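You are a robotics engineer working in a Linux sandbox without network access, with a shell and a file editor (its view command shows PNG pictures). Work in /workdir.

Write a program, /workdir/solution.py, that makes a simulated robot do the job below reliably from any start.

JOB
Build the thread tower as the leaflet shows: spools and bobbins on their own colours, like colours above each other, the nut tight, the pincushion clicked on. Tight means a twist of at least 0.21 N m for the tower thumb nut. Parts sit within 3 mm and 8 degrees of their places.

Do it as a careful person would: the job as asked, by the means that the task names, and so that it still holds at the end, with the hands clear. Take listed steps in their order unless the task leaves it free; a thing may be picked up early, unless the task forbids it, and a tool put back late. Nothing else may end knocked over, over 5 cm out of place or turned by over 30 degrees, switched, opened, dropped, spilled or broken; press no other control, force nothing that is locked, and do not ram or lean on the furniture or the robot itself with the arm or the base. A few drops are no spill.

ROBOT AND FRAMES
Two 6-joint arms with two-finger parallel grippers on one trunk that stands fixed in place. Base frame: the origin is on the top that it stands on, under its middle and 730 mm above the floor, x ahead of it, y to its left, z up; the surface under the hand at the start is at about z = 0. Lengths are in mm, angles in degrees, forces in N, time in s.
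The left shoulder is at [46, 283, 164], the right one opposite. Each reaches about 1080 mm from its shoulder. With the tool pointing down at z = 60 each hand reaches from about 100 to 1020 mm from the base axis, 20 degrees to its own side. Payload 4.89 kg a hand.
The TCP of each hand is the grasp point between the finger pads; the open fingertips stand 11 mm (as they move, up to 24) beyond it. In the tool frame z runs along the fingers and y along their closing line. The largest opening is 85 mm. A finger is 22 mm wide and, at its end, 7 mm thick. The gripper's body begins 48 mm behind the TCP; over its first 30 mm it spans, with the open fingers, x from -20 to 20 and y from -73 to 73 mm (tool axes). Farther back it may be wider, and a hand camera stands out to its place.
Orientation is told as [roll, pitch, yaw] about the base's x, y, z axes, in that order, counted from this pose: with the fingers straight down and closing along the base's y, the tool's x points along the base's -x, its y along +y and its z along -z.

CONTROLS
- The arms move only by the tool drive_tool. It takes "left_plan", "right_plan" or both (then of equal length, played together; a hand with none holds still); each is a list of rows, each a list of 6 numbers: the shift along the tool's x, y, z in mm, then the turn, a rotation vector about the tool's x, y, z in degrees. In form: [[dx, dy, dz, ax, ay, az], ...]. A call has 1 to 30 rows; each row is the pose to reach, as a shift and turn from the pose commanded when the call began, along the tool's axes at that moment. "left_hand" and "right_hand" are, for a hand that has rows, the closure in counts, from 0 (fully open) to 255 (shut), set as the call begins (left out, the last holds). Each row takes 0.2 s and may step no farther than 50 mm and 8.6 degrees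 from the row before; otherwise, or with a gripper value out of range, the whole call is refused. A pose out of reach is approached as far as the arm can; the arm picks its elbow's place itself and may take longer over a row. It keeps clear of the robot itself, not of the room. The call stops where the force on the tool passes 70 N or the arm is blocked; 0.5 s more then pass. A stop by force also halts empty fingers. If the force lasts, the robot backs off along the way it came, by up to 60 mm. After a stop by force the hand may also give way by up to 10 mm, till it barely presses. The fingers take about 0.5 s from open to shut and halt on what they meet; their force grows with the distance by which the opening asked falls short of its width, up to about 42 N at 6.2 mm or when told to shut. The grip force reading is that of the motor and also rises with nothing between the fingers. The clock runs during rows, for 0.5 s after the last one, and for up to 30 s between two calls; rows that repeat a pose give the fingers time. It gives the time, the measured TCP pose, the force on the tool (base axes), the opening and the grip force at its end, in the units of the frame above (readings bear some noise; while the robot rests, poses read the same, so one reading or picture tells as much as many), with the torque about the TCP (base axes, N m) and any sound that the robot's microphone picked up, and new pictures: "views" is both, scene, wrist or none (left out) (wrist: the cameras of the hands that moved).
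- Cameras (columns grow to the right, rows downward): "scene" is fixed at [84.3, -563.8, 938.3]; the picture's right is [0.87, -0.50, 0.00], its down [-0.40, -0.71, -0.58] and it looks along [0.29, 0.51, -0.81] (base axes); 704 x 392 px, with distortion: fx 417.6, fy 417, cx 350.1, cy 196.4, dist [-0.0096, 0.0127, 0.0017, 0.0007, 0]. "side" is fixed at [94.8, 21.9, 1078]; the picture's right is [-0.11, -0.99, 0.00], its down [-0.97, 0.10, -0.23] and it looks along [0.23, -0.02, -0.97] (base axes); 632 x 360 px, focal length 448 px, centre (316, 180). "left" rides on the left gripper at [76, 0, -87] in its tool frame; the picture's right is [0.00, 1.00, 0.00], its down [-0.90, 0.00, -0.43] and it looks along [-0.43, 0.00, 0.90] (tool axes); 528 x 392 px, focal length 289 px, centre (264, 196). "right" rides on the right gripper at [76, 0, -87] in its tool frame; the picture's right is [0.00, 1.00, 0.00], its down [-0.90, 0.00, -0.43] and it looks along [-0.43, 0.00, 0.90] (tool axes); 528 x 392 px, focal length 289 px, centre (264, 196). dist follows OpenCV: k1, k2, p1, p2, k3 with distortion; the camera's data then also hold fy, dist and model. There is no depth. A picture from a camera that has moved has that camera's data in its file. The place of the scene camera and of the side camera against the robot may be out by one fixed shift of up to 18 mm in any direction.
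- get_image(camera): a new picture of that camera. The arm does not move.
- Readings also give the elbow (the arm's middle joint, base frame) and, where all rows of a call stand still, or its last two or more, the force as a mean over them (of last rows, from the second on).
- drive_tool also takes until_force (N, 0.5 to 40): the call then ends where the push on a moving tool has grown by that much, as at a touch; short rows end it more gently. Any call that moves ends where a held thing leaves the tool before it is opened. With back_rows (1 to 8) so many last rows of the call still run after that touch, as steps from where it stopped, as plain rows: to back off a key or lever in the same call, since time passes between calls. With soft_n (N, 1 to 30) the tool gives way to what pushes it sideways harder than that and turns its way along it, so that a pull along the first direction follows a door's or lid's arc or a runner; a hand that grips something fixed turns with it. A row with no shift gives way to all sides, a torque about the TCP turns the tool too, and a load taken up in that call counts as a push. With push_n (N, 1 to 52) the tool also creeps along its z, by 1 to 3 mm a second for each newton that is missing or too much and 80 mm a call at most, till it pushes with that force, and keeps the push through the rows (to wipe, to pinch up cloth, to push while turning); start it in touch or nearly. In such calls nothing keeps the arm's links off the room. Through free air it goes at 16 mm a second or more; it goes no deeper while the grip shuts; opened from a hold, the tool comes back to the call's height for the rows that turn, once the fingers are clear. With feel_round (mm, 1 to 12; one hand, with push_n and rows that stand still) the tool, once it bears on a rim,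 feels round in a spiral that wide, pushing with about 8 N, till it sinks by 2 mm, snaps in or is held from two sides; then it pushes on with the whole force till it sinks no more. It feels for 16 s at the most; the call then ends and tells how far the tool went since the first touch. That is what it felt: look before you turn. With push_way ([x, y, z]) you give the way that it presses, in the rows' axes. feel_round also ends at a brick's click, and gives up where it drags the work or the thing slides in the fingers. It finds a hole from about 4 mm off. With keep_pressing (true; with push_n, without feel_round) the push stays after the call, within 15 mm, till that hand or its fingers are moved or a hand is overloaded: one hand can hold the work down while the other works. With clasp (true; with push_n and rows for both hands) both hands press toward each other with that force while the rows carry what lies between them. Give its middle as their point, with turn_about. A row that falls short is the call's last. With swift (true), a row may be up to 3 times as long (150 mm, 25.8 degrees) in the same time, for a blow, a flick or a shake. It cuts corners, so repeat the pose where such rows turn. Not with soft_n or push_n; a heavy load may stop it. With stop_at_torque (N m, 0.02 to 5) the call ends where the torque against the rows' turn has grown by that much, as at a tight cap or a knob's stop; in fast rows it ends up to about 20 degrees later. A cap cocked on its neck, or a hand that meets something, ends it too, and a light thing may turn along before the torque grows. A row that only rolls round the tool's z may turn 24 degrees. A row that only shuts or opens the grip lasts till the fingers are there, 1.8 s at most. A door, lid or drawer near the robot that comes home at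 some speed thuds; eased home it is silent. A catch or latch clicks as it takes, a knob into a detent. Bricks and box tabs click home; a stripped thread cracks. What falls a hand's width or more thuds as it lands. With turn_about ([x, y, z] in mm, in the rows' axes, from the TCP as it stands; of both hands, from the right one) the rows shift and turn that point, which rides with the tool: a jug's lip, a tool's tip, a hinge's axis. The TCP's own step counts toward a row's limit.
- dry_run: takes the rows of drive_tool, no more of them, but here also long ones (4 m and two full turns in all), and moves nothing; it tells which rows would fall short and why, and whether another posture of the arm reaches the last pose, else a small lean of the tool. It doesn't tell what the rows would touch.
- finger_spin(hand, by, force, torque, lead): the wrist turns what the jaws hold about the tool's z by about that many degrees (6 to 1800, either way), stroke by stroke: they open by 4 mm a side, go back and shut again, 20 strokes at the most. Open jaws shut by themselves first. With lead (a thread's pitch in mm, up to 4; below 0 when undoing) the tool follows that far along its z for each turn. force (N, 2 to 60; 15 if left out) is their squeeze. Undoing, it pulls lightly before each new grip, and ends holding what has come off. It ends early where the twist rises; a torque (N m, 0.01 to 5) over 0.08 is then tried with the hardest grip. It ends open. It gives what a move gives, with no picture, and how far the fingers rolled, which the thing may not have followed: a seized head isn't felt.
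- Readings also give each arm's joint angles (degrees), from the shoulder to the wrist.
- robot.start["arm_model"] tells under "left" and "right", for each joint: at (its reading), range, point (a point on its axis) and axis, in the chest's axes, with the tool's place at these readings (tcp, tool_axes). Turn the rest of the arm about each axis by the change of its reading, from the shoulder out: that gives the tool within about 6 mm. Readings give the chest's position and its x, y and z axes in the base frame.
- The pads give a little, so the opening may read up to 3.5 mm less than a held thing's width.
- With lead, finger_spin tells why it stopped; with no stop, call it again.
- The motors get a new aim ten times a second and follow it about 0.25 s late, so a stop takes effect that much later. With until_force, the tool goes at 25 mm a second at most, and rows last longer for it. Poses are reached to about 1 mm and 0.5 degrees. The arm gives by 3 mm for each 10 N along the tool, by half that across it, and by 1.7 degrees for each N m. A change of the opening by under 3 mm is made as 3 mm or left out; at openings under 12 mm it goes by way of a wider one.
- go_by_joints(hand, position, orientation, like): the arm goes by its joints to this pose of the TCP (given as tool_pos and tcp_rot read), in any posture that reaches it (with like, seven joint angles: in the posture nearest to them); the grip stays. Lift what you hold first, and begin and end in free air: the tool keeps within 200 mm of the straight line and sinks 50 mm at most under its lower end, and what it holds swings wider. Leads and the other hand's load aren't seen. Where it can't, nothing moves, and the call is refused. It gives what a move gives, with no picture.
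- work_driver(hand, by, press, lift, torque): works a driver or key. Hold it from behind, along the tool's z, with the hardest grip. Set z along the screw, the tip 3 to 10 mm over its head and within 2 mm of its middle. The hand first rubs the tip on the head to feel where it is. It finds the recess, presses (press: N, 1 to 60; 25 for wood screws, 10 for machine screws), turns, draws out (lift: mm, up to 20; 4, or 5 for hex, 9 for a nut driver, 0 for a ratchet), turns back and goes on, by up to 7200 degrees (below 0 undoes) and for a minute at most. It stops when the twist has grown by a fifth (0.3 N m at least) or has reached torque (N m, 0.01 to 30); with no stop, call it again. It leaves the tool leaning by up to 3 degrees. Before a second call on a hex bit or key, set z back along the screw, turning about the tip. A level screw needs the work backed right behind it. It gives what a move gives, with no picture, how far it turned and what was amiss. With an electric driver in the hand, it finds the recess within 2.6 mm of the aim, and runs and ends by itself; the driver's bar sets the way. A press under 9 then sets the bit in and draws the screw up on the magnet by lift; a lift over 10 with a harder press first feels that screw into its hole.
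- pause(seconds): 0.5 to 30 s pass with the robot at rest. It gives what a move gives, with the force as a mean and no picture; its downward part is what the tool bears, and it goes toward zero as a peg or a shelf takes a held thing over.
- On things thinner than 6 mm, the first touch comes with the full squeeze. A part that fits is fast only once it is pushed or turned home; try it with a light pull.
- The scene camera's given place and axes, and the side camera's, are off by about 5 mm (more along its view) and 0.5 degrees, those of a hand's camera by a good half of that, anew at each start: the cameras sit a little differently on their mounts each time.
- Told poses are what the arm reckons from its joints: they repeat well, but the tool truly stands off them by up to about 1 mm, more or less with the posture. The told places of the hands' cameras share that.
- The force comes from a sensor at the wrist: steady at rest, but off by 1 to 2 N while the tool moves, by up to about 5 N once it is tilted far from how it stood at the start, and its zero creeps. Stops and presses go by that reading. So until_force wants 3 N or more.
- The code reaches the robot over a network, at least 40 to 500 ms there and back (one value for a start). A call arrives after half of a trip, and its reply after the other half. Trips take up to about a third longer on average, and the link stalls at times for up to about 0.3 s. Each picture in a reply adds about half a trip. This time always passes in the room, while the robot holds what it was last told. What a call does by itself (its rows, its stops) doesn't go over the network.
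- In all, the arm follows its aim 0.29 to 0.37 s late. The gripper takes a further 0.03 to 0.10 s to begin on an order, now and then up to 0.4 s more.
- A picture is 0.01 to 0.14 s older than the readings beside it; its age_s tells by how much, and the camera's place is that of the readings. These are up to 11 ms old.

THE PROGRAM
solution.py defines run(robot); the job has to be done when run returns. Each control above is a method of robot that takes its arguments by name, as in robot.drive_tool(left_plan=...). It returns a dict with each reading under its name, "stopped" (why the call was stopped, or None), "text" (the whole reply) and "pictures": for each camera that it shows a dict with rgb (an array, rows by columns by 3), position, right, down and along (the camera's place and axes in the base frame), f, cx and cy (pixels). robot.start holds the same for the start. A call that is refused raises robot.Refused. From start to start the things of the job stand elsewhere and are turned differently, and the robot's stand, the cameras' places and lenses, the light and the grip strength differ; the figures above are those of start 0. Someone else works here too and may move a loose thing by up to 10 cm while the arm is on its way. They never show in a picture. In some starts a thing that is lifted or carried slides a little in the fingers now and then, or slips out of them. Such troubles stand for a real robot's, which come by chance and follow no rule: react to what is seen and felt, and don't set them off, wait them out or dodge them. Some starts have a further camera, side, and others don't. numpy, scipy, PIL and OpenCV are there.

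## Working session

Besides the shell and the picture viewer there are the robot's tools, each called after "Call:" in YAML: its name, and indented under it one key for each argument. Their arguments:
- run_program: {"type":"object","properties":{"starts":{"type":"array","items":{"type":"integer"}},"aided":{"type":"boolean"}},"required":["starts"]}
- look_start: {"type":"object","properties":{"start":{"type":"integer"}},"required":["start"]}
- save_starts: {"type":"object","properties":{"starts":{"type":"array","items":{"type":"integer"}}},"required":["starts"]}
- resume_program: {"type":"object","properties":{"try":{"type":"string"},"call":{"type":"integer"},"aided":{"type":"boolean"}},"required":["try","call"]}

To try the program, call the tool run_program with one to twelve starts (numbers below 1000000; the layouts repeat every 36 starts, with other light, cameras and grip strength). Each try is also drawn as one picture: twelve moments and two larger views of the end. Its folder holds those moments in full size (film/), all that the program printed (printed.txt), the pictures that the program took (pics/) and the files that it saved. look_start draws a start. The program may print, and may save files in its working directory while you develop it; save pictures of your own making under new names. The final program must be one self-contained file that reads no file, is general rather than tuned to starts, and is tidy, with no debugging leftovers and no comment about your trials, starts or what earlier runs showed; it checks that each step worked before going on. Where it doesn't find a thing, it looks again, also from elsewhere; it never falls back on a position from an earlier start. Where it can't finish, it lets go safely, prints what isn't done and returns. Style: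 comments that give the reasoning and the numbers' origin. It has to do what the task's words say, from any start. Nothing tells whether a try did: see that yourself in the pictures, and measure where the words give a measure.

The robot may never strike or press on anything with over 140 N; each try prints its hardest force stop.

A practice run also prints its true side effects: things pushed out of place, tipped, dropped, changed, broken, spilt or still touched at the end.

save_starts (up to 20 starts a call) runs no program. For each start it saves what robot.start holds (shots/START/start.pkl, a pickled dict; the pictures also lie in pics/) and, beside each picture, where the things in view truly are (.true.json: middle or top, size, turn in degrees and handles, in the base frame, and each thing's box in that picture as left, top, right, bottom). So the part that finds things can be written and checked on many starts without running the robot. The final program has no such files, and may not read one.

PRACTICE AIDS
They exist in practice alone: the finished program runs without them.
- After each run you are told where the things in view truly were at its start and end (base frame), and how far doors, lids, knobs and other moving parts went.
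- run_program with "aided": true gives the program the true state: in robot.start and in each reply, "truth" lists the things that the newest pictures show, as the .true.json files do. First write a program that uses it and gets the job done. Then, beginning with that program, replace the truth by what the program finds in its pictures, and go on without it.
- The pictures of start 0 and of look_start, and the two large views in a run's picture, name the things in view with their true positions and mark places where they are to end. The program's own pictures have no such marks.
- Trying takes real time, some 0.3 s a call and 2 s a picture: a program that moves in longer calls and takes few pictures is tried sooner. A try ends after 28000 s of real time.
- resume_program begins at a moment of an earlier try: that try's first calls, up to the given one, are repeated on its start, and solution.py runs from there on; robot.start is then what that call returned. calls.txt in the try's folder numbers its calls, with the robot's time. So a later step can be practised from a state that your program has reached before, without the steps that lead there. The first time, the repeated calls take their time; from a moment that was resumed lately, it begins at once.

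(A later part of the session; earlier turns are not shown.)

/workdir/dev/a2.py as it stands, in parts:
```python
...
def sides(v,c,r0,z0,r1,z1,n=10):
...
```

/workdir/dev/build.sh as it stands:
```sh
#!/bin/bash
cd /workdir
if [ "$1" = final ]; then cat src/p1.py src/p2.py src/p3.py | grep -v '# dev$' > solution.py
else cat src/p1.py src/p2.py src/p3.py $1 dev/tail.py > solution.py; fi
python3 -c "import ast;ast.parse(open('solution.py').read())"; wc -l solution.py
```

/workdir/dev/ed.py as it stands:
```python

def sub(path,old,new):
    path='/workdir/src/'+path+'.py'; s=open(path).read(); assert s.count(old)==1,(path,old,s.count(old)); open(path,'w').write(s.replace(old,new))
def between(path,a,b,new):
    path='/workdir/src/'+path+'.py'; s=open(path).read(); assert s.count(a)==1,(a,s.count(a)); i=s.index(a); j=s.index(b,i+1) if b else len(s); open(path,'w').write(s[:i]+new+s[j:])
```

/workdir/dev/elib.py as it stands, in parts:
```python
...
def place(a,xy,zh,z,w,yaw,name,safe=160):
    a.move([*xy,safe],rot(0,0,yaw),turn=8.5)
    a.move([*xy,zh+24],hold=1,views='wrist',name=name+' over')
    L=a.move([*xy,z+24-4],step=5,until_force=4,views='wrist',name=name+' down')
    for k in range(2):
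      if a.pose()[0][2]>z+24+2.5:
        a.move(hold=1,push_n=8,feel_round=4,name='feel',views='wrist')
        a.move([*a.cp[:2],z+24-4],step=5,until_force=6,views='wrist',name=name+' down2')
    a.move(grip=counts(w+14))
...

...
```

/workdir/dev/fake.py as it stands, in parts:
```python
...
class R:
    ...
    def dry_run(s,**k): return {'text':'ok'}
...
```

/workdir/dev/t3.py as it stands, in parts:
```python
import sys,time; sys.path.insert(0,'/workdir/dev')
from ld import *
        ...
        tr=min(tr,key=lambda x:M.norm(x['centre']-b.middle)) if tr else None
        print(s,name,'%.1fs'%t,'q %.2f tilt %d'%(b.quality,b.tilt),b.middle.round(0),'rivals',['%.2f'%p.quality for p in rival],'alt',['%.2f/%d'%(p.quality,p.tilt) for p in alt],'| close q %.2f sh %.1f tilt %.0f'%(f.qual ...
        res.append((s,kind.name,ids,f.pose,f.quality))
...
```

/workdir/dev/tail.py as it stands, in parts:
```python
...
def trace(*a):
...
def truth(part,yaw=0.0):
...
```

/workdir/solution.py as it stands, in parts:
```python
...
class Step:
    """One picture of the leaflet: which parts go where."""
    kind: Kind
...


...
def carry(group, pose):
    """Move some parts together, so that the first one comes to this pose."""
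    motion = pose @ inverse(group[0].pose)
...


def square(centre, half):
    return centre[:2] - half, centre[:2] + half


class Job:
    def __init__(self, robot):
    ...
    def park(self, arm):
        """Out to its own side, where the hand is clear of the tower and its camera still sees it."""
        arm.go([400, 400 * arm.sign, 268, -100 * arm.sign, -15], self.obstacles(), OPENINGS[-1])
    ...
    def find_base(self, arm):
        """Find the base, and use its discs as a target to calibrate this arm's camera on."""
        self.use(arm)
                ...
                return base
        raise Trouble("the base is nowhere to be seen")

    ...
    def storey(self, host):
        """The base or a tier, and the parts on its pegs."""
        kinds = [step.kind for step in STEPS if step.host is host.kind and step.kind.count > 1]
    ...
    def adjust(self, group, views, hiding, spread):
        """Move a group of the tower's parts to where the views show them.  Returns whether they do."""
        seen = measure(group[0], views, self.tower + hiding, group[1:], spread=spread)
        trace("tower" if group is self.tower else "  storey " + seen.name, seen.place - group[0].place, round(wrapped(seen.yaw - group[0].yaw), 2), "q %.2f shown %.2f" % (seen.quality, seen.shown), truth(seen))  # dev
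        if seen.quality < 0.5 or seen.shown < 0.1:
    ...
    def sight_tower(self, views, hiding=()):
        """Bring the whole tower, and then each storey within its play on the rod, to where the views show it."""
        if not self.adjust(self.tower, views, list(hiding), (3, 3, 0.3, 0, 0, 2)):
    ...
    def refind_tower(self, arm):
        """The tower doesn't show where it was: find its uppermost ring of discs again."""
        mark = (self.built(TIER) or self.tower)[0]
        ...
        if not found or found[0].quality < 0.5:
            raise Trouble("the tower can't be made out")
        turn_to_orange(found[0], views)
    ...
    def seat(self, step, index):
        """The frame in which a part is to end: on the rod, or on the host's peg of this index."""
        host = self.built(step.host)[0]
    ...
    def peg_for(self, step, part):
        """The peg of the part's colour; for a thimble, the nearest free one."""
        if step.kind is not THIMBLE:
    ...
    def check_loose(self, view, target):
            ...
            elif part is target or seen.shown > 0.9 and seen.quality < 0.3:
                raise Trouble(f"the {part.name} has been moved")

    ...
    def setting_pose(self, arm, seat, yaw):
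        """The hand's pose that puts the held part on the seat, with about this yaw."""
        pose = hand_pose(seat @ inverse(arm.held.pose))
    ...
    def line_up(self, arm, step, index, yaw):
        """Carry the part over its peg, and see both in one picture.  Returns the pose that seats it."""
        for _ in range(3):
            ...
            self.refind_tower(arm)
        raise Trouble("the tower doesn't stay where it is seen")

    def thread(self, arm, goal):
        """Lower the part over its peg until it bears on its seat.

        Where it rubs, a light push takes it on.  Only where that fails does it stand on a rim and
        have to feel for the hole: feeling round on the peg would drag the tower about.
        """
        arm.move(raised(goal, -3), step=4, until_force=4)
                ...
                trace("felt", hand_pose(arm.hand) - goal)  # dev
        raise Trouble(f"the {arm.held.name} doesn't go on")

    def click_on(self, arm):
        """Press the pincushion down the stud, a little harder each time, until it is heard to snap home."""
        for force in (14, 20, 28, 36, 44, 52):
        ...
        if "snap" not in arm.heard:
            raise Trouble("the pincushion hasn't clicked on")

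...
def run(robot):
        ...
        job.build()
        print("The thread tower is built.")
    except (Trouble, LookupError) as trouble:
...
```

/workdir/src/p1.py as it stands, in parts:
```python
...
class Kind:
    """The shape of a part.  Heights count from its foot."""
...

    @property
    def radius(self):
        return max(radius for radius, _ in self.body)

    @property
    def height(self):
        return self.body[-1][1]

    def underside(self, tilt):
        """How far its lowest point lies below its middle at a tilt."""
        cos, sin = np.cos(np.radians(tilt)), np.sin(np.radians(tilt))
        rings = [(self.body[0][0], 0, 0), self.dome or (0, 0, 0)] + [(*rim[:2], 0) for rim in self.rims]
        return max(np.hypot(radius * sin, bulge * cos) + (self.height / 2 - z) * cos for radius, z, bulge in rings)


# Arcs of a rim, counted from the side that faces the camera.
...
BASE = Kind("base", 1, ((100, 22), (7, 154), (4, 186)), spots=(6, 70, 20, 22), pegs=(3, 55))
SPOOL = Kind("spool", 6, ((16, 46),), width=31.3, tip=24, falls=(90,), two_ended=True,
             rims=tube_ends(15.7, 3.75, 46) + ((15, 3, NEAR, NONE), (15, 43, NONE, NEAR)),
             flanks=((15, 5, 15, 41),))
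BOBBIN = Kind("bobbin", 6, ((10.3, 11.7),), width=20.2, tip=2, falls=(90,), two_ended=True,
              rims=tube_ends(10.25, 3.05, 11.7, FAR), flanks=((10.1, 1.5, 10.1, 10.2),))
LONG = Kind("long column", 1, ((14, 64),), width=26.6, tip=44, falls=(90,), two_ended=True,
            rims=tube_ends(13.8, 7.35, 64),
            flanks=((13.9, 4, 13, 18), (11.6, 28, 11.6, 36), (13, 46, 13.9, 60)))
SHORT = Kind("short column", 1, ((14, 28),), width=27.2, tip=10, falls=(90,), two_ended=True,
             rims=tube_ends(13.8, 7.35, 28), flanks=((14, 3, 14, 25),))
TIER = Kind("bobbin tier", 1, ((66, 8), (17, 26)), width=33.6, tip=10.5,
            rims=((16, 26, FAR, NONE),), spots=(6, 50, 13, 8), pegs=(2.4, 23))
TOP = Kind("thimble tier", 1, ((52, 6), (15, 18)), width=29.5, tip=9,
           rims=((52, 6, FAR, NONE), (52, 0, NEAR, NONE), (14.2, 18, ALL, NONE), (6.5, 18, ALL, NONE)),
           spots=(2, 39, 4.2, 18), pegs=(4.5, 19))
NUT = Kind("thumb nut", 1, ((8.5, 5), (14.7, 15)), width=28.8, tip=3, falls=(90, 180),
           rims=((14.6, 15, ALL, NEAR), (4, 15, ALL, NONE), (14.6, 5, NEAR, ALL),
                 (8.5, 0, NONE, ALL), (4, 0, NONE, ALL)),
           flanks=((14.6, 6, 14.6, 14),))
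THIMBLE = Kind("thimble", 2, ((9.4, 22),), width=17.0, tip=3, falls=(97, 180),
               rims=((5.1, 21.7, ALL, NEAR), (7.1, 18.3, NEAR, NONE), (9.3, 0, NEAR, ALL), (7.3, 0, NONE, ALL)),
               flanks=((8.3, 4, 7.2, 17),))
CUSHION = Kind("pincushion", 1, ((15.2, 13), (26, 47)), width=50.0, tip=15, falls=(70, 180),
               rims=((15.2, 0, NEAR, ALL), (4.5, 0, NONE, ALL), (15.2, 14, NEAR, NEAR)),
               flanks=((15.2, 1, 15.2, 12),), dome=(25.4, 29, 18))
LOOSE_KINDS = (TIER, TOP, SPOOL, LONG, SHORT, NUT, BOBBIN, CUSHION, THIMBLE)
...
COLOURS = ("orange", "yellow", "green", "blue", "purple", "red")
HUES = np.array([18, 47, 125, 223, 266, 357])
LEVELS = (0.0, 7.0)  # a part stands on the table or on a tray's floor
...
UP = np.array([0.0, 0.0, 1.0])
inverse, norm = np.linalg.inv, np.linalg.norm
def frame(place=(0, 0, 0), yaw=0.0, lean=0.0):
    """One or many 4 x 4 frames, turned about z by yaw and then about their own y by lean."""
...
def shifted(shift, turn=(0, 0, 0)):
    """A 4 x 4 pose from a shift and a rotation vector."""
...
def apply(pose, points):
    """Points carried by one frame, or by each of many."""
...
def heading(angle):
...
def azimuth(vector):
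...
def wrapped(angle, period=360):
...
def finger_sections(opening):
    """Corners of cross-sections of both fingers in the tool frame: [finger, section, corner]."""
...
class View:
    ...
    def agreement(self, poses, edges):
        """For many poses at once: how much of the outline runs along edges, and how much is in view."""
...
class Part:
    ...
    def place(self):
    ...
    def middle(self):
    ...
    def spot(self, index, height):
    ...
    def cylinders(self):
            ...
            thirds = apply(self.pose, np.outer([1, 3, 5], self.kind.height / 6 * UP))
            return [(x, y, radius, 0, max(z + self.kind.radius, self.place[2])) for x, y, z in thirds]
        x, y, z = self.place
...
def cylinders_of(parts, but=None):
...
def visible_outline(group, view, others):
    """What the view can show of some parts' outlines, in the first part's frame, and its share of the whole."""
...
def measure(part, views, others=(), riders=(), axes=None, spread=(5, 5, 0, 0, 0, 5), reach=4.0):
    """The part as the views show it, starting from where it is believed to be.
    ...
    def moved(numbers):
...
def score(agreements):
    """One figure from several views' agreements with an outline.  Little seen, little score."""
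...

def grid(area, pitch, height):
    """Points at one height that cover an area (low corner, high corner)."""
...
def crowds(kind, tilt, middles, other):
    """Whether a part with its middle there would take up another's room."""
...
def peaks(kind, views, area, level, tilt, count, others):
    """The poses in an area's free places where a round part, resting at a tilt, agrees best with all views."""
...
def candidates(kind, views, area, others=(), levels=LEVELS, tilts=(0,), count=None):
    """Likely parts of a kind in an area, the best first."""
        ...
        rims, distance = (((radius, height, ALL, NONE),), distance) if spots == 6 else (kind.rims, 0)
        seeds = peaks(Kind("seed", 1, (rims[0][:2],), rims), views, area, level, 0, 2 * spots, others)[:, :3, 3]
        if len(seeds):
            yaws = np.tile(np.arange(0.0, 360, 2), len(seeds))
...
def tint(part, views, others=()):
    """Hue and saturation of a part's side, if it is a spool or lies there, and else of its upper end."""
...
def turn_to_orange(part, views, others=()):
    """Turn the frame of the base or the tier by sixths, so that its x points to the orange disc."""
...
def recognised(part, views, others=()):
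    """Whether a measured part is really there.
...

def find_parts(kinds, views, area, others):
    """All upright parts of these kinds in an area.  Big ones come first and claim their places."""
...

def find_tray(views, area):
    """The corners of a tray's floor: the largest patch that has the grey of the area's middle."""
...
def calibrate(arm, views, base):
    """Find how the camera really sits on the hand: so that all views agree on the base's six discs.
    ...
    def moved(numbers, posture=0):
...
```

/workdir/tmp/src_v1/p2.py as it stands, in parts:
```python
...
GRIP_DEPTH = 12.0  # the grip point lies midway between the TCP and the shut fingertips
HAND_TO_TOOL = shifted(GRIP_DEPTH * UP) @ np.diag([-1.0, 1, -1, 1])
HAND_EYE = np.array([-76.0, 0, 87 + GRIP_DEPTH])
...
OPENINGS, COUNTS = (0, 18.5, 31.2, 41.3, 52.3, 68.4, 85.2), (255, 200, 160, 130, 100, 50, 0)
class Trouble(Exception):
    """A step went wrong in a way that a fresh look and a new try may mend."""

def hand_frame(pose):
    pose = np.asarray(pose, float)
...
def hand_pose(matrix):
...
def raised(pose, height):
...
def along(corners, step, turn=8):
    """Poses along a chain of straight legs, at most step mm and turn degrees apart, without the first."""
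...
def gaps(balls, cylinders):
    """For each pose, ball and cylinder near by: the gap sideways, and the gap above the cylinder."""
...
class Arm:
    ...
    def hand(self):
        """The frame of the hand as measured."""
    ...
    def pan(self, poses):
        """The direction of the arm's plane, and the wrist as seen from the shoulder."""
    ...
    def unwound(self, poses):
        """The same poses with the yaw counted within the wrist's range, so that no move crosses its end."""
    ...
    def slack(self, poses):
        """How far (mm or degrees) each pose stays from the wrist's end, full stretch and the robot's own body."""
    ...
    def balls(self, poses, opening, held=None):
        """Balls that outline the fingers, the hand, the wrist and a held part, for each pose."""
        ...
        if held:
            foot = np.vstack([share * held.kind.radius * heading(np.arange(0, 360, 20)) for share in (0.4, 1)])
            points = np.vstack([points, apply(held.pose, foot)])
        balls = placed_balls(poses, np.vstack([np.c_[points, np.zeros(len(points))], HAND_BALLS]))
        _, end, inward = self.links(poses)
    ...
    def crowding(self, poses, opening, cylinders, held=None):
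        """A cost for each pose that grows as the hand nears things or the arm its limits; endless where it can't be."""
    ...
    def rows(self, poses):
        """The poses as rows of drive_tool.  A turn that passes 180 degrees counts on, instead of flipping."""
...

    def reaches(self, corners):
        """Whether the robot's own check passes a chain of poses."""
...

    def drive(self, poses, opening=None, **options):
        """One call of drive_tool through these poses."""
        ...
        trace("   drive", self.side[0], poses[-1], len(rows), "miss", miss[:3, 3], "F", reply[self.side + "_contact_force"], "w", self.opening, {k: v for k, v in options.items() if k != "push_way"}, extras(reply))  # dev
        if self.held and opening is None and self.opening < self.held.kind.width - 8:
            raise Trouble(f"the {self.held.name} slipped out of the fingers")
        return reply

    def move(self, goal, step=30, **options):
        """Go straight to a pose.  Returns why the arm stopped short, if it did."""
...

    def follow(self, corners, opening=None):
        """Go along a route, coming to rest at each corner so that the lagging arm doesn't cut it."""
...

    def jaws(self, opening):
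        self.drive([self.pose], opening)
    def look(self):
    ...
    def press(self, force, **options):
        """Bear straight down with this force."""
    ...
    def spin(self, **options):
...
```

```bash
cd /workdir && cp -r src tmp/src_v2 && cat > tmp/e1.py <<'E'
import sys; sys.path.insert(0,'/workdir/dev')
from ed import *
sub('p1','''    def underside(self, tilt):''','''    @property
    def band(self):
        """The heights between which the jaws can hold it."""
        return self.body[-2][1] if len(self.body) > 1 else 0, self.height

    def underside(self, tilt):''')
sub('p1','''    @property
    def name(self):
        return self.kind.name if''','''    @property
    def upright(self):
        return self.tilt < 8

    @property
    def bottom(self):
        return self.middle[2] - self.kind.underside(self.tilt)

    @property
    def top(self):
        return self.middle[2] + self.kind.underside(180 - self.tilt)

    @property
    def name(self):
        return self.kind.name if''')
sub('p1','''            return [(x, y, radius, 0, max(z + self.kind.radius, self.place[2])) for x, y, z in thirds]''',
'''            return [(x, y, radius, self.bottom, self.top) for x, y, _ in thirds]''')
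sub('p1','''def grid(area, pitch, height):''','''def square(centre, half):
    return centre[:2] - half, centre[:2] + half


def grid(area, pitch, height):''')
sub('p1','''        seeds = peaks(Kind("seed", 1, (rims[0][:2],), rims), views, area, level, 0, 2 * spots, others)[:, :3, 3]
''','''        seed, wider = Kind("seed", 1, (rims[0][:2],), rims), (area[0] - distance, area[1] + distance)
        seeds = peaks(seed, views, wider, level, 0, 2 * spots, others)[:, :3, 3]
''')
between('p1','def find_parts(','def find_tray(','')

# ---- p2
sub('p2','''def hand_frame(pose):''','''class GiveUp(Exception):
    """The job can't be finished."""


def hand_frame(pose):''')
sub('p2','''            foot = np.vstack([share * held.kind.radius * heading(np.arange(0, 360, 20)) for share in (0.4, 1)])
            points = np.vstack([points, apply(held.pose, foot)])
''','''            ring = held.kind.radius * heading(np.arange(0, 360, 20))
            points = np.vstack([points, apply(held.pose, np.vstack([0.4 * ring, ring, ring + held.kind.height * UP]))])
''')
between('p2','    def reaches(self, corners):','    def drive(self','''    def objection(self, corners):
        """What the robot's own check has against a chain of poses; empty if nothing."""
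        try:
            text = self.robot.dry_run(**{self.side + "_plan": self.rows(along(corners, 400, 40))})["text"]
        except self.robot.Refused as refusal:
            trace("dry refused", refusal)  # dev
            return f"refused: {refusal}"
        if "short" in text: trace("dry", corners[-1], text)  # dev
        return text if "short" in text else ""

    def route(self, way, cylinders, opening):
        """Corners of a clear route to a way's first pose: up, across and down.  None if the arm can't go it all.

        Close to its own base the arm has no room to turn the hand, so it may first have to swing out.
        """
        start, goal = self.pose, way[0]
        for distance, lift in ((0, 0), (290, 0), (340, 0), (0, 90), (340, 90), (400, 90)):
            stops = [start]
            for pose in (start, goal):
                outward = pose[:2] - self.shoulder[:2]
                if norm(outward) < distance:
                    stops.append(self.unwound(np.r_[self.shoulder[:2] + outward * distance / norm(outward), pose[2:]]))
            corners = [start]
            for first, second in zip(stops, stops[1:] + [goal]):
                poses = along([first, second], 10)
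                aside, above = gaps(self.balls(poses, opening, self.held), cylinders)
                level = np.max(np.where(aside < 12, poses[:, 2, None, None] - above, 0), initial=0) + 14 + lift
                corners += [raised(pose, max(0, level - pose[2])) for pose in (corners[-1], second)]
            corners.append(goal)
            if self.slack(along(corners, 20)).min() > min(0, *self.slack(np.array([start, goal]))) - 3:
                objection = self.objection(corners + list(way[1:]))
                if not objection:
                    return corners
                if "no clear posture" in objection:
                    break  # the way's end itself is out of reach
        return None

''')
sub('p2','''        if self.held and opening is None and self.opening < self.held.kind.width - 8:
            raise Trouble(f"the {self.held.name} slipped out of the fingers")
''','''        if self.held and self.opening < 6:  # half the thinnest part
            lost, self.held = self.held, None
            raise Trouble(f"the {lost.name} slipped out of the fingers")
''')
between('p2','    def follow(self, corners','    def jaws(self','''    def follow(self, corners, opening):
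        """Go along a route, coming to rest at each corner so that the lagging arm doesn't cut it.

        The jaws take the new opening on the way across, when they are clear of everything.
        """
        for index, corner in enumerate(corners):
            change = opening if index == 2 and opening and abs(opening - self.opening) > 1 else None
            if change or np.abs(corner - self.pose).max() > 0.5:
                stopped = self.move(corner, opening=change)
                if stopped or norm(self.hand[:3, 3] - corner[:3]) > 8:
                    raise Trouble(f"the {self.side} arm was held up: {stopped or 'out of reach'}")

    def begin_one(self, ways, cylinders, opening=None):
        """Go to the start of the first way (a chain of poses) that the arm can go.  Returns its index, or None."""
        for index, way in enumerate(ways):
            corners = self.route(self.unwound(way), cylinders, max(self.opening, opening or 0))
            if corners:
                self.follow(corners, opening)
                return index
        return None

    def go(self, goal, cylinders, opening=None):
        if self.begin_one([[goal]], cylinders, opening) is None:
            raise Trouble(f"the {self.side} arm has no clear way")

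''')
E
python3 tmp/e1.py && cat > src/p3.py <<'E'


# ------------------------------------------------------- what stands where

@dataclass(frozen=True)
class Step:
    """One picture of the leaflet: which parts go where."""
    kind: Kind
    host: Kind     # the part that gives the place
    height: float  # of the seat above the host's foot
    entry: float   # of the top of the peg or rod above the seat


STEPS = (Step(SPOOL, BASE, 22, 33), Step(LONG, BASE, 22, 164), Step(TIER, BASE, 86, 100),
         Step(BOBBIN, TIER, 8, 15), Step(SHORT, BASE, 112, 74), Step(TOP, BASE, 140, 46),
         Step(NUT, BASE, 166, 20), Step(THIMBLE, TOP, 6.5, 12), Step(CUSHION, BASE, 177, 9))


def carry(group, pose):
    """Move some parts together, so that the first one comes to this pose."""
    motion = pose @ inverse(group[0].pose)
    for part in group:
        part.pose = motion @ part.pose


def cheapest(costs, count):
    """The indices of so many of the lowest finite costs."""
    return np.argsort(costs)[:min(count, np.isfinite(costs).sum())]


class Bench:
    """What is known of the things on the table, and the looking that keeps it true."""

    def __init__(self, robot):
        self.arms = [Arm(robot, side) for side in ("left", "right")]
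        self.active = None   # the arm that may be near the tower
        self.tower = []      # the base and what is on it
        self.loose = []      # the parts that wait
        self.middle = 0.0    # y of the line between the two trays
        self.trays = {}      # the area of each arm's tray
        self.furniture = []  # cylinders for the trays' rims and what stands beside them
        self.felt = []       # cylinders where the fingers have met something unseen
        self.searches = 0

    @property
    def base(self):
        return self.tower[0]

    @property
    def parts(self):
        return self.tower + self.loose

    def built(self, kind):
        return [part for part in self.tower if part.kind is kind]

    def lacking(self, kind):
        """How many parts of a kind are not accounted for."""
        return kind.count - sum(part.kind is kind for part in self.parts)

    def obstacles(self, but=None):
        table = [(400, 0, 2000, 0, 0)]
        return table + cylinders_of(self.parts, but) + self.furniture + self.felt

    def other(self, arm):
        return self.arms[arm is self.arms[0]]

    def park(self, arm):
        """Out to its own side, where the hand is clear of the tower and its camera still sees it."""
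        arm.go([400, 400 * arm.sign, 268, -100 * arm.sign, -15], self.obstacles(), OPENINGS[-1])

    def use(self, arm):
        """One arm works at a time, so the two never meet."""
        if self.active is not arm:
            self.park(self.other(arm))
        self.active = arm
        return arm

    def use_arm_for(self, place):
        return self.use(self.arms[0 if place[1] > self.middle else 1])

    def look_at(self, target, yaw, lean=0, distance=330):
        """A picture of the target from the pose nearest to the wanted one.  The right arm mirrors the yaw."""
        arm, obstacles = self.active, self.obstacles()
        turns, leans = (values.ravel() for values in np.meshgrid(np.arange(-180, 180, 15), np.arange(-20, 31, 10)))
        poses = np.c_[np.zeros((len(turns), 3)), yaw * arm.sign + turns, leans]
        # 20 degrees off the fingers' direction lies the middle of what they leave free.
        poses[:, :3] = target - apply(hand_frame(poses), HAND_EYE - distance * frame(lean=-20)[:3, 2])
        poses, opening = arm.unwound(poses), None if arm.held else OPENINGS[-1]
        costs = arm.crowding(poses, opening or arm.opening, obstacles, arm.held)
        costs += np.hypot(turns, 2 * (leans - lean)) / 30
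        arm.begin_one(poses[cheapest(costs, 20), None], obstacles, opening)
        return arm.look()

    def look_round(self, target, distance):
        """Pictures of a target from three sides, and from other ones than the last time."""
        self.searches += 1
        return [self.look_at(target, yaw + 30 * (self.searches % 3), 0, distance) for yaw in (30, -60, -150)]

    # ---- the first look round

    def find_base(self, arm):
        """Find the base, and use its discs as a target to calibrate this arm's camera on."""
        self.use(arm)
        ahead = np.array([(300, 0, 0), (260, 150, 0), (260, -150, 0), (450, 0, 0)])
        for guess in [part.place for part in self.tower] + list(ahead):
            view = self.look_at(guess, -45, 0, 400)
            found = candidates(BASE, [view], square(guess, 180), levels=(0,))
            if not found or found[0].quality < 0.55:
                continue
            views = [view] + [self.look_at(found[0].place + 40 * UP, yaw, lean)
                              for yaw, lean in ((-115, 0), (-35, -20), (45, 20))]
            base = calibrate(arm, views, found[0])
            trace("base", arm.side, base.place, base.yaw, base.quality, arm.mount[:3, 3])  # dev
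            if base.quality > 0.7 and measure(base, views[-1:]).quality > 0.7:
                turn_to_orange(base, views)
                return base
        raise GiveUp("the base is nowhere to be seen")

    def furnish(self, arm, corners):
        """Note a tray, its rim (10 wide, 14 high), and what stands beside it: the basket or the leaflet."""
        low, high = self.trays[arm] = corners.min(0), corners.max(0)
        outer = corners + 5 * np.sign(corners - corners.mean(0))
        self.furniture += [(x, y, 5, 0, 14) for start, end in zip(outer, np.roll(outer, 1, 0))
                           for x, y in np.linspace(start, end, 36, endpoint=False)]
        if arm.sign > 0:  # the basket, 90 high, begins 60 beside the left tray
            self.furniture += [(x, high[1] + 130, 70, 0, 95) for x in np.linspace(low[0] + 50, high[0] - 50, 5)]
        else:             # the leaflet leans back from the right tray's far rim by 0.63 of its height
            self.furniture += [(high[0] + 45 + 0.63 * z, y, 25, 0, z + 15)
                               for z in range(0, 270, 30) for y in np.arange(low[1] - 40, high[1] + 50, 30)]

    def admit(self, part, views):
        """Count a measured part among the loose ones, if it is really there and one like it is lacking."""
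        kind = part.kind
        if (not self.lacking(kind) or not recognised(part, views, self.parts)
                or any(crowds(kind, part.tilt, part.middle, other) for other in self.parts)):
            return False
        if kind.count == len(COLOURS):
            misfits = np.abs(wrapped(tint(part, views, self.parts)[0] - HUES))
            misfits[[other.colour for other in self.parts if other.kind is kind]] = np.inf
            part.colour = misfits.argmin()
            if misfits.min() > 18:  # a colour cast shifts hues by up to 12; red and orange lie 21 apart
                trace("bad colour", part.kind.name, part.place, tint(part, views, self.parts))  # dev
                return False
        if kind is TIER:
            turn_to_orange(part, views)
        self.loose.append(part)
        trace("admit", part.name, part.middle, "q %.2f shown %.2f tilt %.0f" % (part.quality, part.shown, part.tilt))  # dev
        return True

    def survey(self, arm, twist=0):
        """Look over an arm's tray and the table round it from four sides.  Big parts claim their places first."""
        self.use(arm)
        y = self.middle + 275 * arm.sign
        area = square(np.array([350, y]), np.array([250, 220]))
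        views = [self.look_at((x, y, 0), yaw + twist, 0, distance)
                 for x, yaw, distance in ((350, 60, 360), (280, 0, 330), (440, 0, 330), (350, -70, 360))]
        corners = None if arm in self.trays else find_tray(views, area)
        if corners is not None:
            self.furnish(arm, corners)
        for kind in filter(self.lacking, LOOSE_KINDS):
            for part in candidates(kind, views, area, self.parts):
                self.admit(part, views)

    def get_bearings(self):
        left, right = self.arms
        self.tower = [self.find_base(right)]
        self.middle = self.base.place[1]
        self.survey(right)
        base = self.find_base(left)
        # The arms' reckonings differ by a mm or two; more than that means that the base was moved.
        if norm(base.place - self.base.place) < 5:
            left.offset = self.base.place - base.place
        else:
            self.tower = [base]
        self.survey(left)
        for arm in self.arms:  # what isn't known can't be kept clear of
            if arm not in self.trays or any(map(self.lacking, LOOSE_KINDS)):
                self.survey(arm, 35)

    # ---- parts that have fallen or been moved

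    def inspect(self, guess):
        """Look at a likely part from close by.  Admit it, as it stands, lies or leans, if it is really there."""
        kind, views = guess.kind, self.look_round(guess.middle, 230)
        area, others = square(guess.middle, 15), self.parts
        resting = candidates(kind, views, area, others, tilts=(0, *kind.falls), count=1)
        leaning = candidates(kind, views, area, others, tilts=(25, 50, 70, 110, 150), count=1)
        free = [measure(part, views, others, spread=(3, 3, 3, 10, 10, 10)) for part in resting[:2] + leaning[:3]]
        # A free fit always matches a little better, so a part at rest on the flat gets a head start.
        part = max(resting + free, key=lambda part: part.quality + 0.08 * (part in resting), default=guess)
        trace("inspect", kind.name, guess.middle, "guess %.2f/%.0f" % (guess.quality, guess.tilt), ["%.2f/%.0f" % (p.quality, p.tilt) for p in resting[:3]], ["%.2f/%.0f" % (p.quality, p.tilt) for p in free], part.middle - guess.middle, truth(part))  # dev
        if part.upright:
            part.pose = frame(part.place, part.yaw)
        return part is not guess and self.admit(part, views)

    def search_round(self, place):
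        """Look at the ground round a place: forget the parts that have left, and find those that are lacking."""
        self.use_arm_for(place)
        views = self.look_round(np.r_[place[:2], 0], 340)
        for part in list(self.loose):
            seen = measure(part, views, self.parts)
            if seen.shown > 1.2 and (seen.quality < 0.4 or norm(seen.place - part.place) > 3):
                trace("gone", part.name, seen.place - part.place, "q %.2f shown %.2f" % (seen.quality, seen.shown))  # dev
                self.loose.remove(part)
        for kind in filter(self.lacking, LOOSE_KINDS):
            tried = []
            for guess in candidates(kind, views, square(place, 190), self.parts, tilts=(0, *kind.falls), count=8):
                fresh = all(norm(guess.middle - other.middle) > 15 for other in tried + self.parts)
                if self.lacking(kind) and len(tried) < 3 and fresh and recognised(guess, views, self.parts, 0.2):
                    if not self.inspect(guess):
                        tried.append(guess)

    def waiting(self, kind):
        """The loose parts of a kind.  If none is known, search its own side of the table and then the other."""
        home = 1 if kind in (SPOOL, BOBBIN, LONG, SHORT) else -1
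        places = [np.array([x, self.middle + sign * y]) for sign in (home, -home)
                  for x, y in ((330, 270), (170, 130), (480, 100), (540, 340), (300, 480))]
        while not any(part.kind is kind for part in self.loose):
            if not places:
                raise GiveUp(f"a {kind.name} is nowhere to be found")
            self.search_round(places.pop(0))
        return [part for part in self.loose if part.kind is kind]

    def check_loose(self, view, target):
        """Measure the target afresh, and make sure that it and its neighbours are still in their places."""
        for part in sorted(self.loose, key=lambda part: part is not target):
            if norm((part.place - target.place)[:2]) > 130:
                continue
            seen = measure(part, [view], self.parts, reach=5.0)
            if part is target or seen.shown > 0.8 and seen.quality < 0.5: trace("hover", part.name, part is target, seen.place - part.place, round(wrapped(seen.yaw - part.yaw), 1), "q %.2f shown %.2f" % (seen.quality, seen.shown))  # dev
            if part is target and seen.quality > 0.4:
                part.pose = seen.pose
            elif seen.shown > 0.3 if part is target else seen.shown > 0.9 and seen.quality < 0.25:
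                self.loose.remove(part)
                raise Trouble(f"the {part.name} has been moved")

    # ---- the tower

    def storey(self, host):
        """The base or a tier, and the parts on its pegs."""
        kinds = [step.kind for step in STEPS if step.host is host.kind and step.kind.count > 1]
        return [host] + [part for part in self.tower if part.kind in kinds]

    def adjust(self, group, views, spread):
        """Move a group of the tower's parts to where the views show them.  Returns whether they do."""
        hiding = self.tower + ([self.active.load] if self.active.held else [])
        seen = measure(group[0], views, hiding, group[1:], spread=spread)
        trace("tower" if group is self.tower else "  storey " + seen.name, seen.place - group[0].place, round(wrapped(seen.yaw - group[0].yaw), 2), "q %.2f shown %.2f" % (seen.quality, seen.shown), truth(seen))  # dev
        if seen.quality < 0.5 or seen.shown < 0.05:
            return False
        seen.pose[2, 3] = group[0].place[2]
        carry(group, seen.pose)
        return True

    def sight_tower(self, views):
        """Bring the whole tower, and then each storey within its play on the rod, to where the views show it."""
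        if not self.adjust(self.tower, views, (3, 3, 0.3, 0, 0, 2)):
            return False
        for host in self.tower:
            if host.kind.spots:
                self.adjust(self.storey(host), views, (0, 0, 0, 0, 0, 2))
        return True

    def refind_tower(self):
        """The tower doesn't show where it was: find its uppermost ring of discs again."""
        mark = (self.built(TIER) or self.tower)[0]
        views = self.look_round(self.base.place + 70 * UP, 340)
        if self.sight_tower(views):
            return
        found = candidates(mark.kind, views, square(mark.place, 150), levels=mark.place[2:])
        if not found or found[0].quality < 0.5:
            raise Trouble("the tower can't be made out")
        turn_to_orange(found[0], views)
        carry(self.tower, found[0].pose @ inverse(mark.pose) @ self.base.pose)
        self.sight_tower(views)


# ------------------------------------------------------------------ the job

NUT_SEAT = 158     # the nut slides to 166, where its thread takes; the rest is screwed
NUT_PITCH = 1.25   # M8
NUT_TWIST = 0.33   # N m: the 0.21 asked for, and half as much again for the sensor's error
JAW_ROOM = 13      # how much wider than a part the jaws open
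FLOOR_GAP = 1.5    # what the fingertips keep off the ground; poses are good to 1 mm
LEANS = (0, 10, -10, 20, -20, 30, -30, 35, -35, 40, 45, 50)
LOW_LEANS = np.arange(-45.0, 76, 5)  # near the ground: from where the camera would touch it to where the wrist would
SYMMETRY = {TIER: 360, TOP: 180}     # the tiers have to be turned like the base; all else is round


@dataclass
class Grasp:
    cost: float
    take: np.ndarray  # the hand's pose as the jaws close
    width: float      # what they should then read
    yaw: float        # how the hand is to stand when it sets the part
    lean: float


def corner_depth(lean):
    """How far the lowest corner of the 22 mm wide fingertips lies under the grip point."""
    return GRIP_DEPTH * np.cos(np.radians(lean)) + 11 * np.abs(np.sin(np.radians(lean)))


def grips(part, yaws, leans):
    """Hand poses that hold a part: a standing one at its grip height, a fallen one about its middle."""
    kind, (yaws, leans) = part.kind, np.broadcast_arrays(yaws, leans)
    if part.upright:
        point, heights = part.place, part.bottom + kind.tip + corner_depth(leans)
    else:  # if it is long enough, so far from its foot that the fingertips won't stand out under that
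        point = apply(part.pose, np.clip(np.mean(kind.band), corner_depth(45) + FLOOR_GAP, kind.height) * UP)
        heights = np.maximum(point[2], part.bottom + FLOOR_GAP + corner_depth(leans))
    return np.c_[np.tile(point[:2], (len(yaws), 1)), heights, yaws, leans]


def above(pose, part):
    """The pose raised so that the fingertips clear the part by 30 mm and the camera sees all of it."""
    return np.r_[pose[:2], part.top + 32 + corner_depth(pose[4]), pose[3:]]


class Job(Bench):
    """The handling of the parts, in the leaflet's order."""

    tight = False

    # ---- taking

    def approach(self, part, grasps):
        """Bring the open jaws over a part for the best grasp that the arm can reach.  Returns that grasp, or None."""
        for grasp in sorted(grasps, key=lambda grasp: grasp.cost)[:100]:
            way = [above(grasp.take, part), grasp.take]
            if self.active.begin_one([way], self.obstacles(), grasp.width + JAW_ROOM) is not None:
                trace("grasp", part.name, round(grasp.cost, 2), grasp.take, grasp.width, grasp.yaw, grasp.lean, "tilt %.0f" % part.tilt)  # dev
                return grasp
        return None

    def take(self, part, grasp):
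        """From above a part: look at it once more, go down, and close the jaws on it."""
        arm, planned_at = self.active, part.middle
        self.check_loose(arm.look(), part)
        take = grasp.take + np.r_[part.middle - planned_at, 0, 0]
        if norm(part.middle - planned_at) > 1.5:
            arm.move(above(take, part))
        blocked = arm.move(take, step=5, until_force=8) and arm.pose[2] > take[2] + 3
        if blocked:
            tips = apply(arm.hand @ HAND_TO_TOOL, finger_sections(arm.opening)[:, 0].mean(1))
            self.felt += [(x, y, 2, 0, z) for x, y, z in tips]
        else:
            arm.jaws(0)
        self.loose.remove(part)
        if blocked or abs(arm.opening - grasp.width) > 4:
            arm.jaws(grasp.width + JAW_ROOM)
            arm.move(above(take, part), step=15)
            raise Trouble(f"the jaws didn't get hold of the {part.name}")
        arm.held = Part(part.kind, inverse(arm.hand) @ part.pose, part.colour)
        arm.held.pose[1, 3] -= arm.held.middle[1]  # closing, the jaws have drawn it to their middle

    def check_hold(self, view):
        """See how the part sits in the fingers.  It may have slid between the pads, and turned about them."""
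        arm = self.active
        load, axes = arm.load, frame(arm.hand[:3, 3], arm.pose[3])
        slides = np.mgrid[-10:11, :1, -10:11].reshape(3, -1).T
        poses = np.vstack([axes @ frame(slides, 0, lean) @ inverse(axes) @ load.pose for lean in range(-15, 16, 3)])
        likeliest = poses[score([view.agreement(poses, visible_outline([load], view, ())[0])]).argmax()]
        slid = measure(Part(load.kind, likeliest), [view], axes=axes, spread=(2, 1, 2, 0, 3, 1))
        stayed = measure(load, [view], axes=axes, spread=(1, 1, 0, 0, 0, 1))
        for p in (stayed, slid): trace("hold", load.name, axes[:3, :3].T @ (p.middle - load.middle), Rotation.from_matrix(p.pose[:3, :3] @ load.pose[:3, :3].T).as_rotvec(degrees=True) @ axes[:3, :3], "q %.2f shown %.2f" % (p.quality, p.shown), truth(load, arm.pose[3]))  # dev
        seen = slid if slid.quality > stayed.quality + 0.2 else stayed  # more freedom alone gains less than that
        if seen.quality > 0.5:
            arm.held.pose = inverse(arm.hand) @ seen.pose

    def let_go(self):
        """Open the jaws and draw them up, clear of the part.  Returns the part as it was left."""
        arm = self.active
        part, arm.held = arm.load, None
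        arm.jaws(arm.opening + JAW_ROOM)
        arm.move(above(arm.pose, part), step=15)
        return part

    # ---- standing a fallen or hemmed-in part on a free spot

    def free_spots(self, part):
        """The places on the arm's tray with most room for a part; near its own base the arm is cramped."""
        low, high = self.trays.get(self.active) or square(part.middle, 40)
        spots = grid((low + 20, high - 40), 20, LEVELS[1]).reshape(-1, 3)
        things = np.array(self.obstacles(but=part)[1:])
        room = (norm(spots[:, None, :2] - things[:, :2], axis=2) - things[:, 2]).min(1) - part.kind.radius
        cramped = np.maximum(320 - norm((spots - self.active.shoulder)[:, :2], axis=1), 0)
        return spots[cheapest(np.where(room > 8, 0.15 * cramped - np.minimum(room, 40), np.inf), 12)]

    def rests(self, part, spots, lean):
        """Hand poses of one lean with the fingertips just over the spots, and their costs."""
        height = FLOOR_GAP + corner_depth(lean)
        poses = [(x, y, z + height, yaw, lean) for x, y, z in spots for yaw in range(0, 360, 15)]
        poses = self.active.unwound(np.reshape(poses, (-1, 5)))
        return poses, self.active.crowding(poses, part.kind.width + JAW_ROOM, self.obstacles(but=part))

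    def grasps_aside(self, part):
        """Ways to take a part as it lies and to set it down again, if possible more upright.

        The jaws close across the way that it is tilted, so a change of the hand's lean rights it.  One
        on its head needs two such goes.  One that lies along a rim can only be taken away by its ends.
        """
        arm, kind, axis, spots = self.active, part.kind, part.pose[:3, 2], self.free_spots(part)
        resting_costs = [self.rests(part, spots, lean)[1].min(initial=1e6) for lean in LOW_LEANS]
        band = apply(part.pose, np.outer(np.arange(*kind.band) + 0.5, UP))
        leans, shifts, lifts = (values.ravel() for values in
                                np.meshgrid(LOW_LEANS, (0, 4, -4, 8, -8), (0, 3.5, 7), indexing="ij"))
        grasps = []
        for yaw in azimuth(axis) + np.arange(0, 360, 15 if abs(part.tilt - 90) > 82 else 90):
            slant = np.degrees(np.arctan2(axis @ heading(yaw), axis[2]))
            askew = np.degrees(np.arcsin(min(abs(axis @ heading(yaw + 90)), 1)))
            if 10 < askew < 80:
                continue
            width, turns = kind.width if askew < 10 else kind.height, [0]
            if askew < 10 and not part.upright:
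                turns += [-slant] if part.tilt < 115 else [wrapped(side - slant) for side in (85, -85)]
            takes = grips(part, yaw, leans)
            takes[:, :3] += np.outer(shifts, heading(yaw)) + np.outer(lifts, UP)
            takes = arm.unwound(takes)
            across, _, deep = apply(inverse(hand_frame(takes)), band).T
            pinched = ((np.abs(across) < 10) & (deep > 1 - GRIP_DEPTH)).sum(0)  # mm of it between the pads
            costs = (arm.crowding(takes, width + JAW_ROOM, self.obstacles(but=part)) + np.hypot(shifts, lifts) / 2
                     + np.abs(leans) / 30 + np.where(pinched < 3, np.inf, np.maximum(8 - pinched, 0)))
            for turn in turns:
                totals = costs + np.interp(leans + turn, LOW_LEANS, resting_costs, np.inf, np.inf) + 30 * (turn == 0)
                for lean in LOW_LEANS:
                    best = np.where(leans == lean, totals, np.inf).argmin()
                    if leans[best] == lean and totals[best] < 1000:
                        grasps.append(Grasp(totals[best], takes[best], width, yaw, lean + turn))
        return grasps

    def put_down(self, wanted_lean):
        """Set the held part on a free spot, with the hand at the wanted lean or else as it is."""
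        arm = self.active
        spots = self.free_spots(arm.load)
        for lean in (wanted_lean, arm.pose[4]):
            poses, costs = self.rests(arm.held, spots, lean)
            hanging = Part(arm.held.kind, frame(lean=lean) @ arm.held.pose)
            poses[:, 2] = np.maximum(poses[:, 2], LEVELS[1] - hanging.bottom)
            poses = poses[cheapest(costs + np.abs(poses[:, 3] - arm.pose[3]) / 300, 40)]
            index = arm.begin_one([[raised(pose, 15), pose] for pose in poses], self.obstacles())
            if index is not None:
                trace("put down", poses[index], "tilt %.0f" % hanging.tilt)  # dev
                arm.move(poses[index], step=3, until_force=5)
                return self.let_go()
        raise GiveUp(f"there is no room to put the {arm.held.name} down")

    def set_aside(self, part):
        """Move a part to a free spot and see how it stands there.  Returns whether there was a way to."""
        self.use_arm_for(part.place)
        grasp = self.approach(part, self.grasps_aside(part))
        if grasp:
            self.take(part, grasp)
            if not self.inspect(self.put_down(grasp.lean)):
                raise Trouble(f"the {part.name} hasn't stayed where it was put")
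        return bool(grasp)

    # ---- setting a part on the tower

    def seat(self, step, peg):
        """The frame in which a part is to end: on the rod, or on the host's peg of this index."""
        host = self.built(step.host)[0]
        return host.pose @ frame(step.height * UP) if peg is None else frame(host.spot(peg, step.height))

    def peg_for(self, step, part):
        """The peg of the part's colour; for a thimble, the nearest free one."""
        if step.kind is not THIMBLE:
            return part.colour
        places = [self.seat(step, peg)[:3, 3] for peg in range(2)]
        free = [peg for peg in range(2) if all(norm(places[peg] - other.place) > 20 for other in self.built(THIMBLE))]
        return min(free, key=lambda peg: norm(places[peg] - part.place))

    def grasps_for_seat(self, part, seat):
        """Ways to take a standing part and to set it on its seat with the same lean."""
        arm, kind, yaws = self.active, part.kind, np.arange(0.0, 360, 5)
        obstacles, opening, grasps = self.obstacles(but=part), kind.width + JAW_ROOM, []
        seated = Part(kind, seat)
        for lean in LEANS:
            takes = arm.unwound(grips(part, yaws, lean))
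            sets = arm.unwound(grips(seated, yaws + seated.yaw - part.yaw, lean))
            costs = (arm.crowding(takes, opening, obstacles)[:, None] + arm.crowding(sets, opening, obstacles)
                     + np.abs(takes[:, 3, None] - sets[:, 3]) / 300 + np.abs(takes[:, 3, None] - arm.pose[3]) / 600
                     + abs(lean) / 15)
            if kind.count > 1:  # the rod should not stand between the camera and the part
                costs += 5 * (np.abs(wrapped(sets[:, 3] - azimuth(seated.place - self.base.place))) < 30)
            costs[(yaws - yaws[:, None]) % SYMMETRY.get(kind, 5) != 0] = np.inf
            grasps += [Grasp(row.min(), take, kind.width, sets[row.argmin(), 3], lean)
                       for take, row in zip(takes, costs) if np.isfinite(row.min())]
        return grasps

    def setting_pose(self, seat, yaw):
        """The hand's pose that puts the held part on the seat, with about this yaw."""
        arm = self.active
        period = SYMMETRY.get(arm.held.kind, 0.1)
        turn = period * np.round((yaw - hand_pose(seat @ inverse(arm.held.pose))[3]) / period)
        return arm.unwound(hand_pose(seat @ frame(yaw=turn) @ inverse(arm.held.pose)))

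    def line_up(self, step, peg, yaw):
        """Carry the part over its peg, and see both in one picture.  Returns the pose that seats it."""
        arm = self.active
        for _ in range(3):
            arm.go(raised(self.setting_pose(self.seat(step, peg), yaw), step.entry + 14), self.obstacles())
            views = [arm.look()]
            self.check_hold(views[0])
            # Where the part or the hand hides too much of the tower, the parked arm's camera helps.
            if self.sight_tower(views) or self.sight_tower([self.other(arm).look()]):
                goal = self.setting_pose(self.seat(step, peg), yaw)
                arm.move(raised(goal, step.entry + 6))
                return goal
            self.refind_tower()
        raise Trouble("the tower doesn't stay where it is seen")

    def thread(self, goal):
        """Lower the part over its peg until it bears on its seat.

        Where it rubs, a light push takes it on.  Only where that fails does it stand on a rim and
        have to feel for the hole: feeling round on the peg would drag the tower about.
        """
        arm, failures = self.active, 0
        while failures < 3:
            arm.move(raised(arm.pose, goal[2] - 3 - arm.pose[2]), step=4, until_force=4)
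            stuck = arm.hand[2, 3] - goal[2]
            trace("thread", stuck)  # dev
            for options in ({}, {"feel_round": 4}):
                if arm.hand[2, 3] - goal[2] > max(stuck - 3, 5 if options else 2):
                    arm.press(8, **options)
                    trace("felt" if options else "pushed", hand_pose(arm.hand)[:3] - goal[:3])  # dev
            if arm.hand[2, 3] - goal[2] < 5:
                return
            failures += arm.hand[2, 3] - goal[2] > stuck - 3
            arm.move(hand_pose(arm.hand))  # ease off
        raise Trouble(f"the {arm.held.name} doesn't go on")

    def true_up(self, seat):
        """A tier may have turned in the fingers on its way down the rod: turn it back in line with the base."""
        arm = self.active
        seen = measure(arm.load, [arm.look()], spread=(1, 1, 1, 0, 0, 4), reach=8.0)
        error = wrapped(azimuth(seat[:3, 0]) - seen.yaw, SYMMETRY[seen.kind])
        trace("true up", round(error, 1), round(wrapped(seen.yaw - arm.load.yaw), 1), "q %.2f" % seen.quality, truth(seen))  # dev
        if seen.quality > 0.5 and abs(error) > 1:
            arm.move(arm.pose + [0, 0, 0, error, 0])

    def click_on(self):
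        """Press the pincushion down the stud, a little harder each time, until it is heard to snap home."""
        arm = self.active
        for force in (14, 20, 28, 36, 44, 52):
            if "snap" not in arm.heard:
                arm.press(force)
        arm.move(hand_pose(arm.hand))  # ease off
        if "snap" not in arm.heard:
            raise Trouble("the pincushion hasn't clicked on")

    def check_seat(self, part, entry):
        """See that a part sits down on its seat, if in doubt from three sides.  If not, it counts as loose again."""
        for doubt in (False, True):
            views = self.look_round(part.middle, 250) if doubt else [self.active.look()]
            if doubt:
                self.sight_tower(views)
            tries = [measure(Part(part.kind, shifted(rise * UP) @ part.pose, part.colour), views,
                             [other for other in self.tower if other is not part], spread=(1, 1, 0, 0, 0, 4))
                     for rise in np.arange(0, entry + 2, 3)]
            seen = max(tries, key=lambda seen: seen.quality + 0.1 * (seen is tries[0]))
            turn = abs(wrapped(seen.yaw - self.base.yaw, SYMMETRY.get(part.kind, 1)))
            trace("seat", part.name, seen.place - part.place, "q %.2f shown %.2f" % (seen.quality, seen.shown), ["%.2f" % p.quality for p in tries[:3]], "turn %.1f" % turn, truth(part))  # dev
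            if seen is tries[0] and seen.quality > 0.45 and turn < 4:  # half of the 8 degrees allowed
                part.pose = frame(part.place, seen.yaw)
                return
        self.tower.remove(part)
        if seen.quality > 0.45:
            self.loose.append(seen)
        raise Trouble(f"the {part.name} doesn't sit in its place")

    def mount(self, step, part):
        """Set a standing part on the tower.  Returns whether there was a way to."""
        arm, peg = self.use_arm_for(part.place), self.peg_for(step, part)
        grasp = self.approach(part, self.grasps_for_seat(part, self.seat(step, peg)))
        if not grasp:
            return False
        self.take(part, grasp)
        goal = self.line_up(step, peg, grasp.yaw)
        arm.heard = ""
        self.thread(goal)
        if part.kind in SYMMETRY:
            self.true_up(self.seat(step, peg))
        if part.kind is CUSHION:
            self.click_on()
        self.let_go()
        self.tower.append(Part(part.kind, self.seat(step, peg), part.colour))
        self.felt = []
        self.check_seat(self.tower[-1], step.entry)
        return True

    def advance(self, step):
        """Handle one part of a step, the standing and near ones first.  Returns whether the step is complete."""
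        part = min(self.waiting(step.kind), key=lambda part: (not part.upright, abs(part.place[1] - self.middle)))
        if not (part.upright and self.mount(step, part)):
            # Failing the part itself, what lies next to it has to make room.
            near = [other for other in self.loose if norm(other.middle - part.middle) < other.kind.radius + 60]
            if not any(map(self.set_aside, sorted(near, key=lambda other: norm(other.middle - part.middle)))):
                raise GiveUp(f"there is no way to grip the {part.name}")
        return len(self.built(step.kind)) == step.kind.count

    def tighten(self):
        """Screw the nut down with the upright hand, until it sits on the thimble tier and takes the twist."""
        nut, arm = self.built(NUT)[0], self.active
        # The hand sinks up to 3 mm more than the nut, and must not reach the tier's hub.
        grip = raised(grips(nut, [0.0], 0)[0], 3)
        grip[3] = arm.pan(grip)[0] + 60
        arm.go(above(grip, nut), self.obstacles(), NUT.width + JAW_ROOM)
        seen = measure(nut, [arm.look()], spread=(2, 2, 2, 0, 0, 0))
        if seen.quality < 0.4:
            self.refind_tower()
            return False
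        arm.move(grip, step=5, until_force=8)
        stopped = None
        while not stopped and arm.hand[2, 3] > grip[2] - 13:
            stopped = arm.spin(by=1800, lead=NUT_PITCH, torque=NUT_TWIST)["stopped"]
        nut.pose[2, 3] = max(nut.place[2] + arm.hand[2, 3] - grip[2], NUT_SEAT)
        trace("nut", arm.hand[2, 3] - grip[2], stopped)  # dev
        arm.move(above(arm.pose, nut), step=15)
        if "torque asked for" not in (stopped or "") or nut.place[2] > NUT_SEAT + 2:
            raise Trouble("the nut isn't tight yet")
        nut.pose[2, 3] = NUT_SEAT
        self.tight = True
        return True

    # ---- the whole

    def recover(self):
        """After trouble: get the hand free, and see what lies where."""
        arm = self.active
        if arm.held:
            self.put_down(arm.pose[4])
        self.search_round(arm.pose[:2])

    def persist(self, tries, action, *arguments):
        """Repeat an action until it reports that it is done, and recover from the troubles on the way."""
        trouble = None
        for _ in range(tries):
            try:
                if trouble:
                    trouble = None
                    self.recover()
                if action(*arguments):
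                    return
            except Trouble as caught:
                trouble = caught
                print(f"Trouble: {trouble}.")
                trace("TROUBLE", trouble)  # dev
        raise GiveUp(f"{tries} tries were not enough")

    def build(self):
        self.get_bearings()
        for step in STEPS:
            self.persist(8 + 4 * step.kind.count, self.advance, step)
            if step.kind is NUT:
                self.persist(4, self.tighten)

    def undone(self):
        left = [(step.kind.count - len(self.built(step.kind)), step.kind.name) for step in STEPS]
        return [f"{count} x {name} to set" for count, name in left if count] + ["the nut to tighten"] * (not self.tight)

    def stand_clear(self):
        if self.active.held:
            self.put_down(self.active.pose[4])
        self.park(self.active)
        for arm in self.arms: arm.look()  # dev


def run(robot):
    job = Job(robot)
    for stage in (job.build, job.stand_clear):
        try:
            stage()
        except (Trouble, GiveUp, robot.Refused) as reason:
            print(f"Stopped: {reason}.")
    print(f"Not done: {', '.join(job.undone())}." if job.undone() else "The thread tower is built.")
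E
python3 - <<'E'
import sys; sys.path.insert(0,'/workdir/dev')
from ed import *
between('p1','def recognised(','def find_tray(','''def recognised(part, views, others, doubt=0.0):
    """Whether a measured part is really there; with some doubt allowed, whether it is worth a closer look.

    Real parts match by 0.75 and more, clutter by under 0.6.  The grey, mirroring thimble
    matches less well, but nothing else of its shape is without colour.
    """
    if part.kind is THIMBLE:
        return part.shown > 1.2 and part.quality + doubt > 0.5 and tint(part, views, others)[1] < 0.33
    return part.shown > 1.2 and part.quality + doubt > 0.65


''')
E
dev/build.sh
```

```text
1579 solution.py
```

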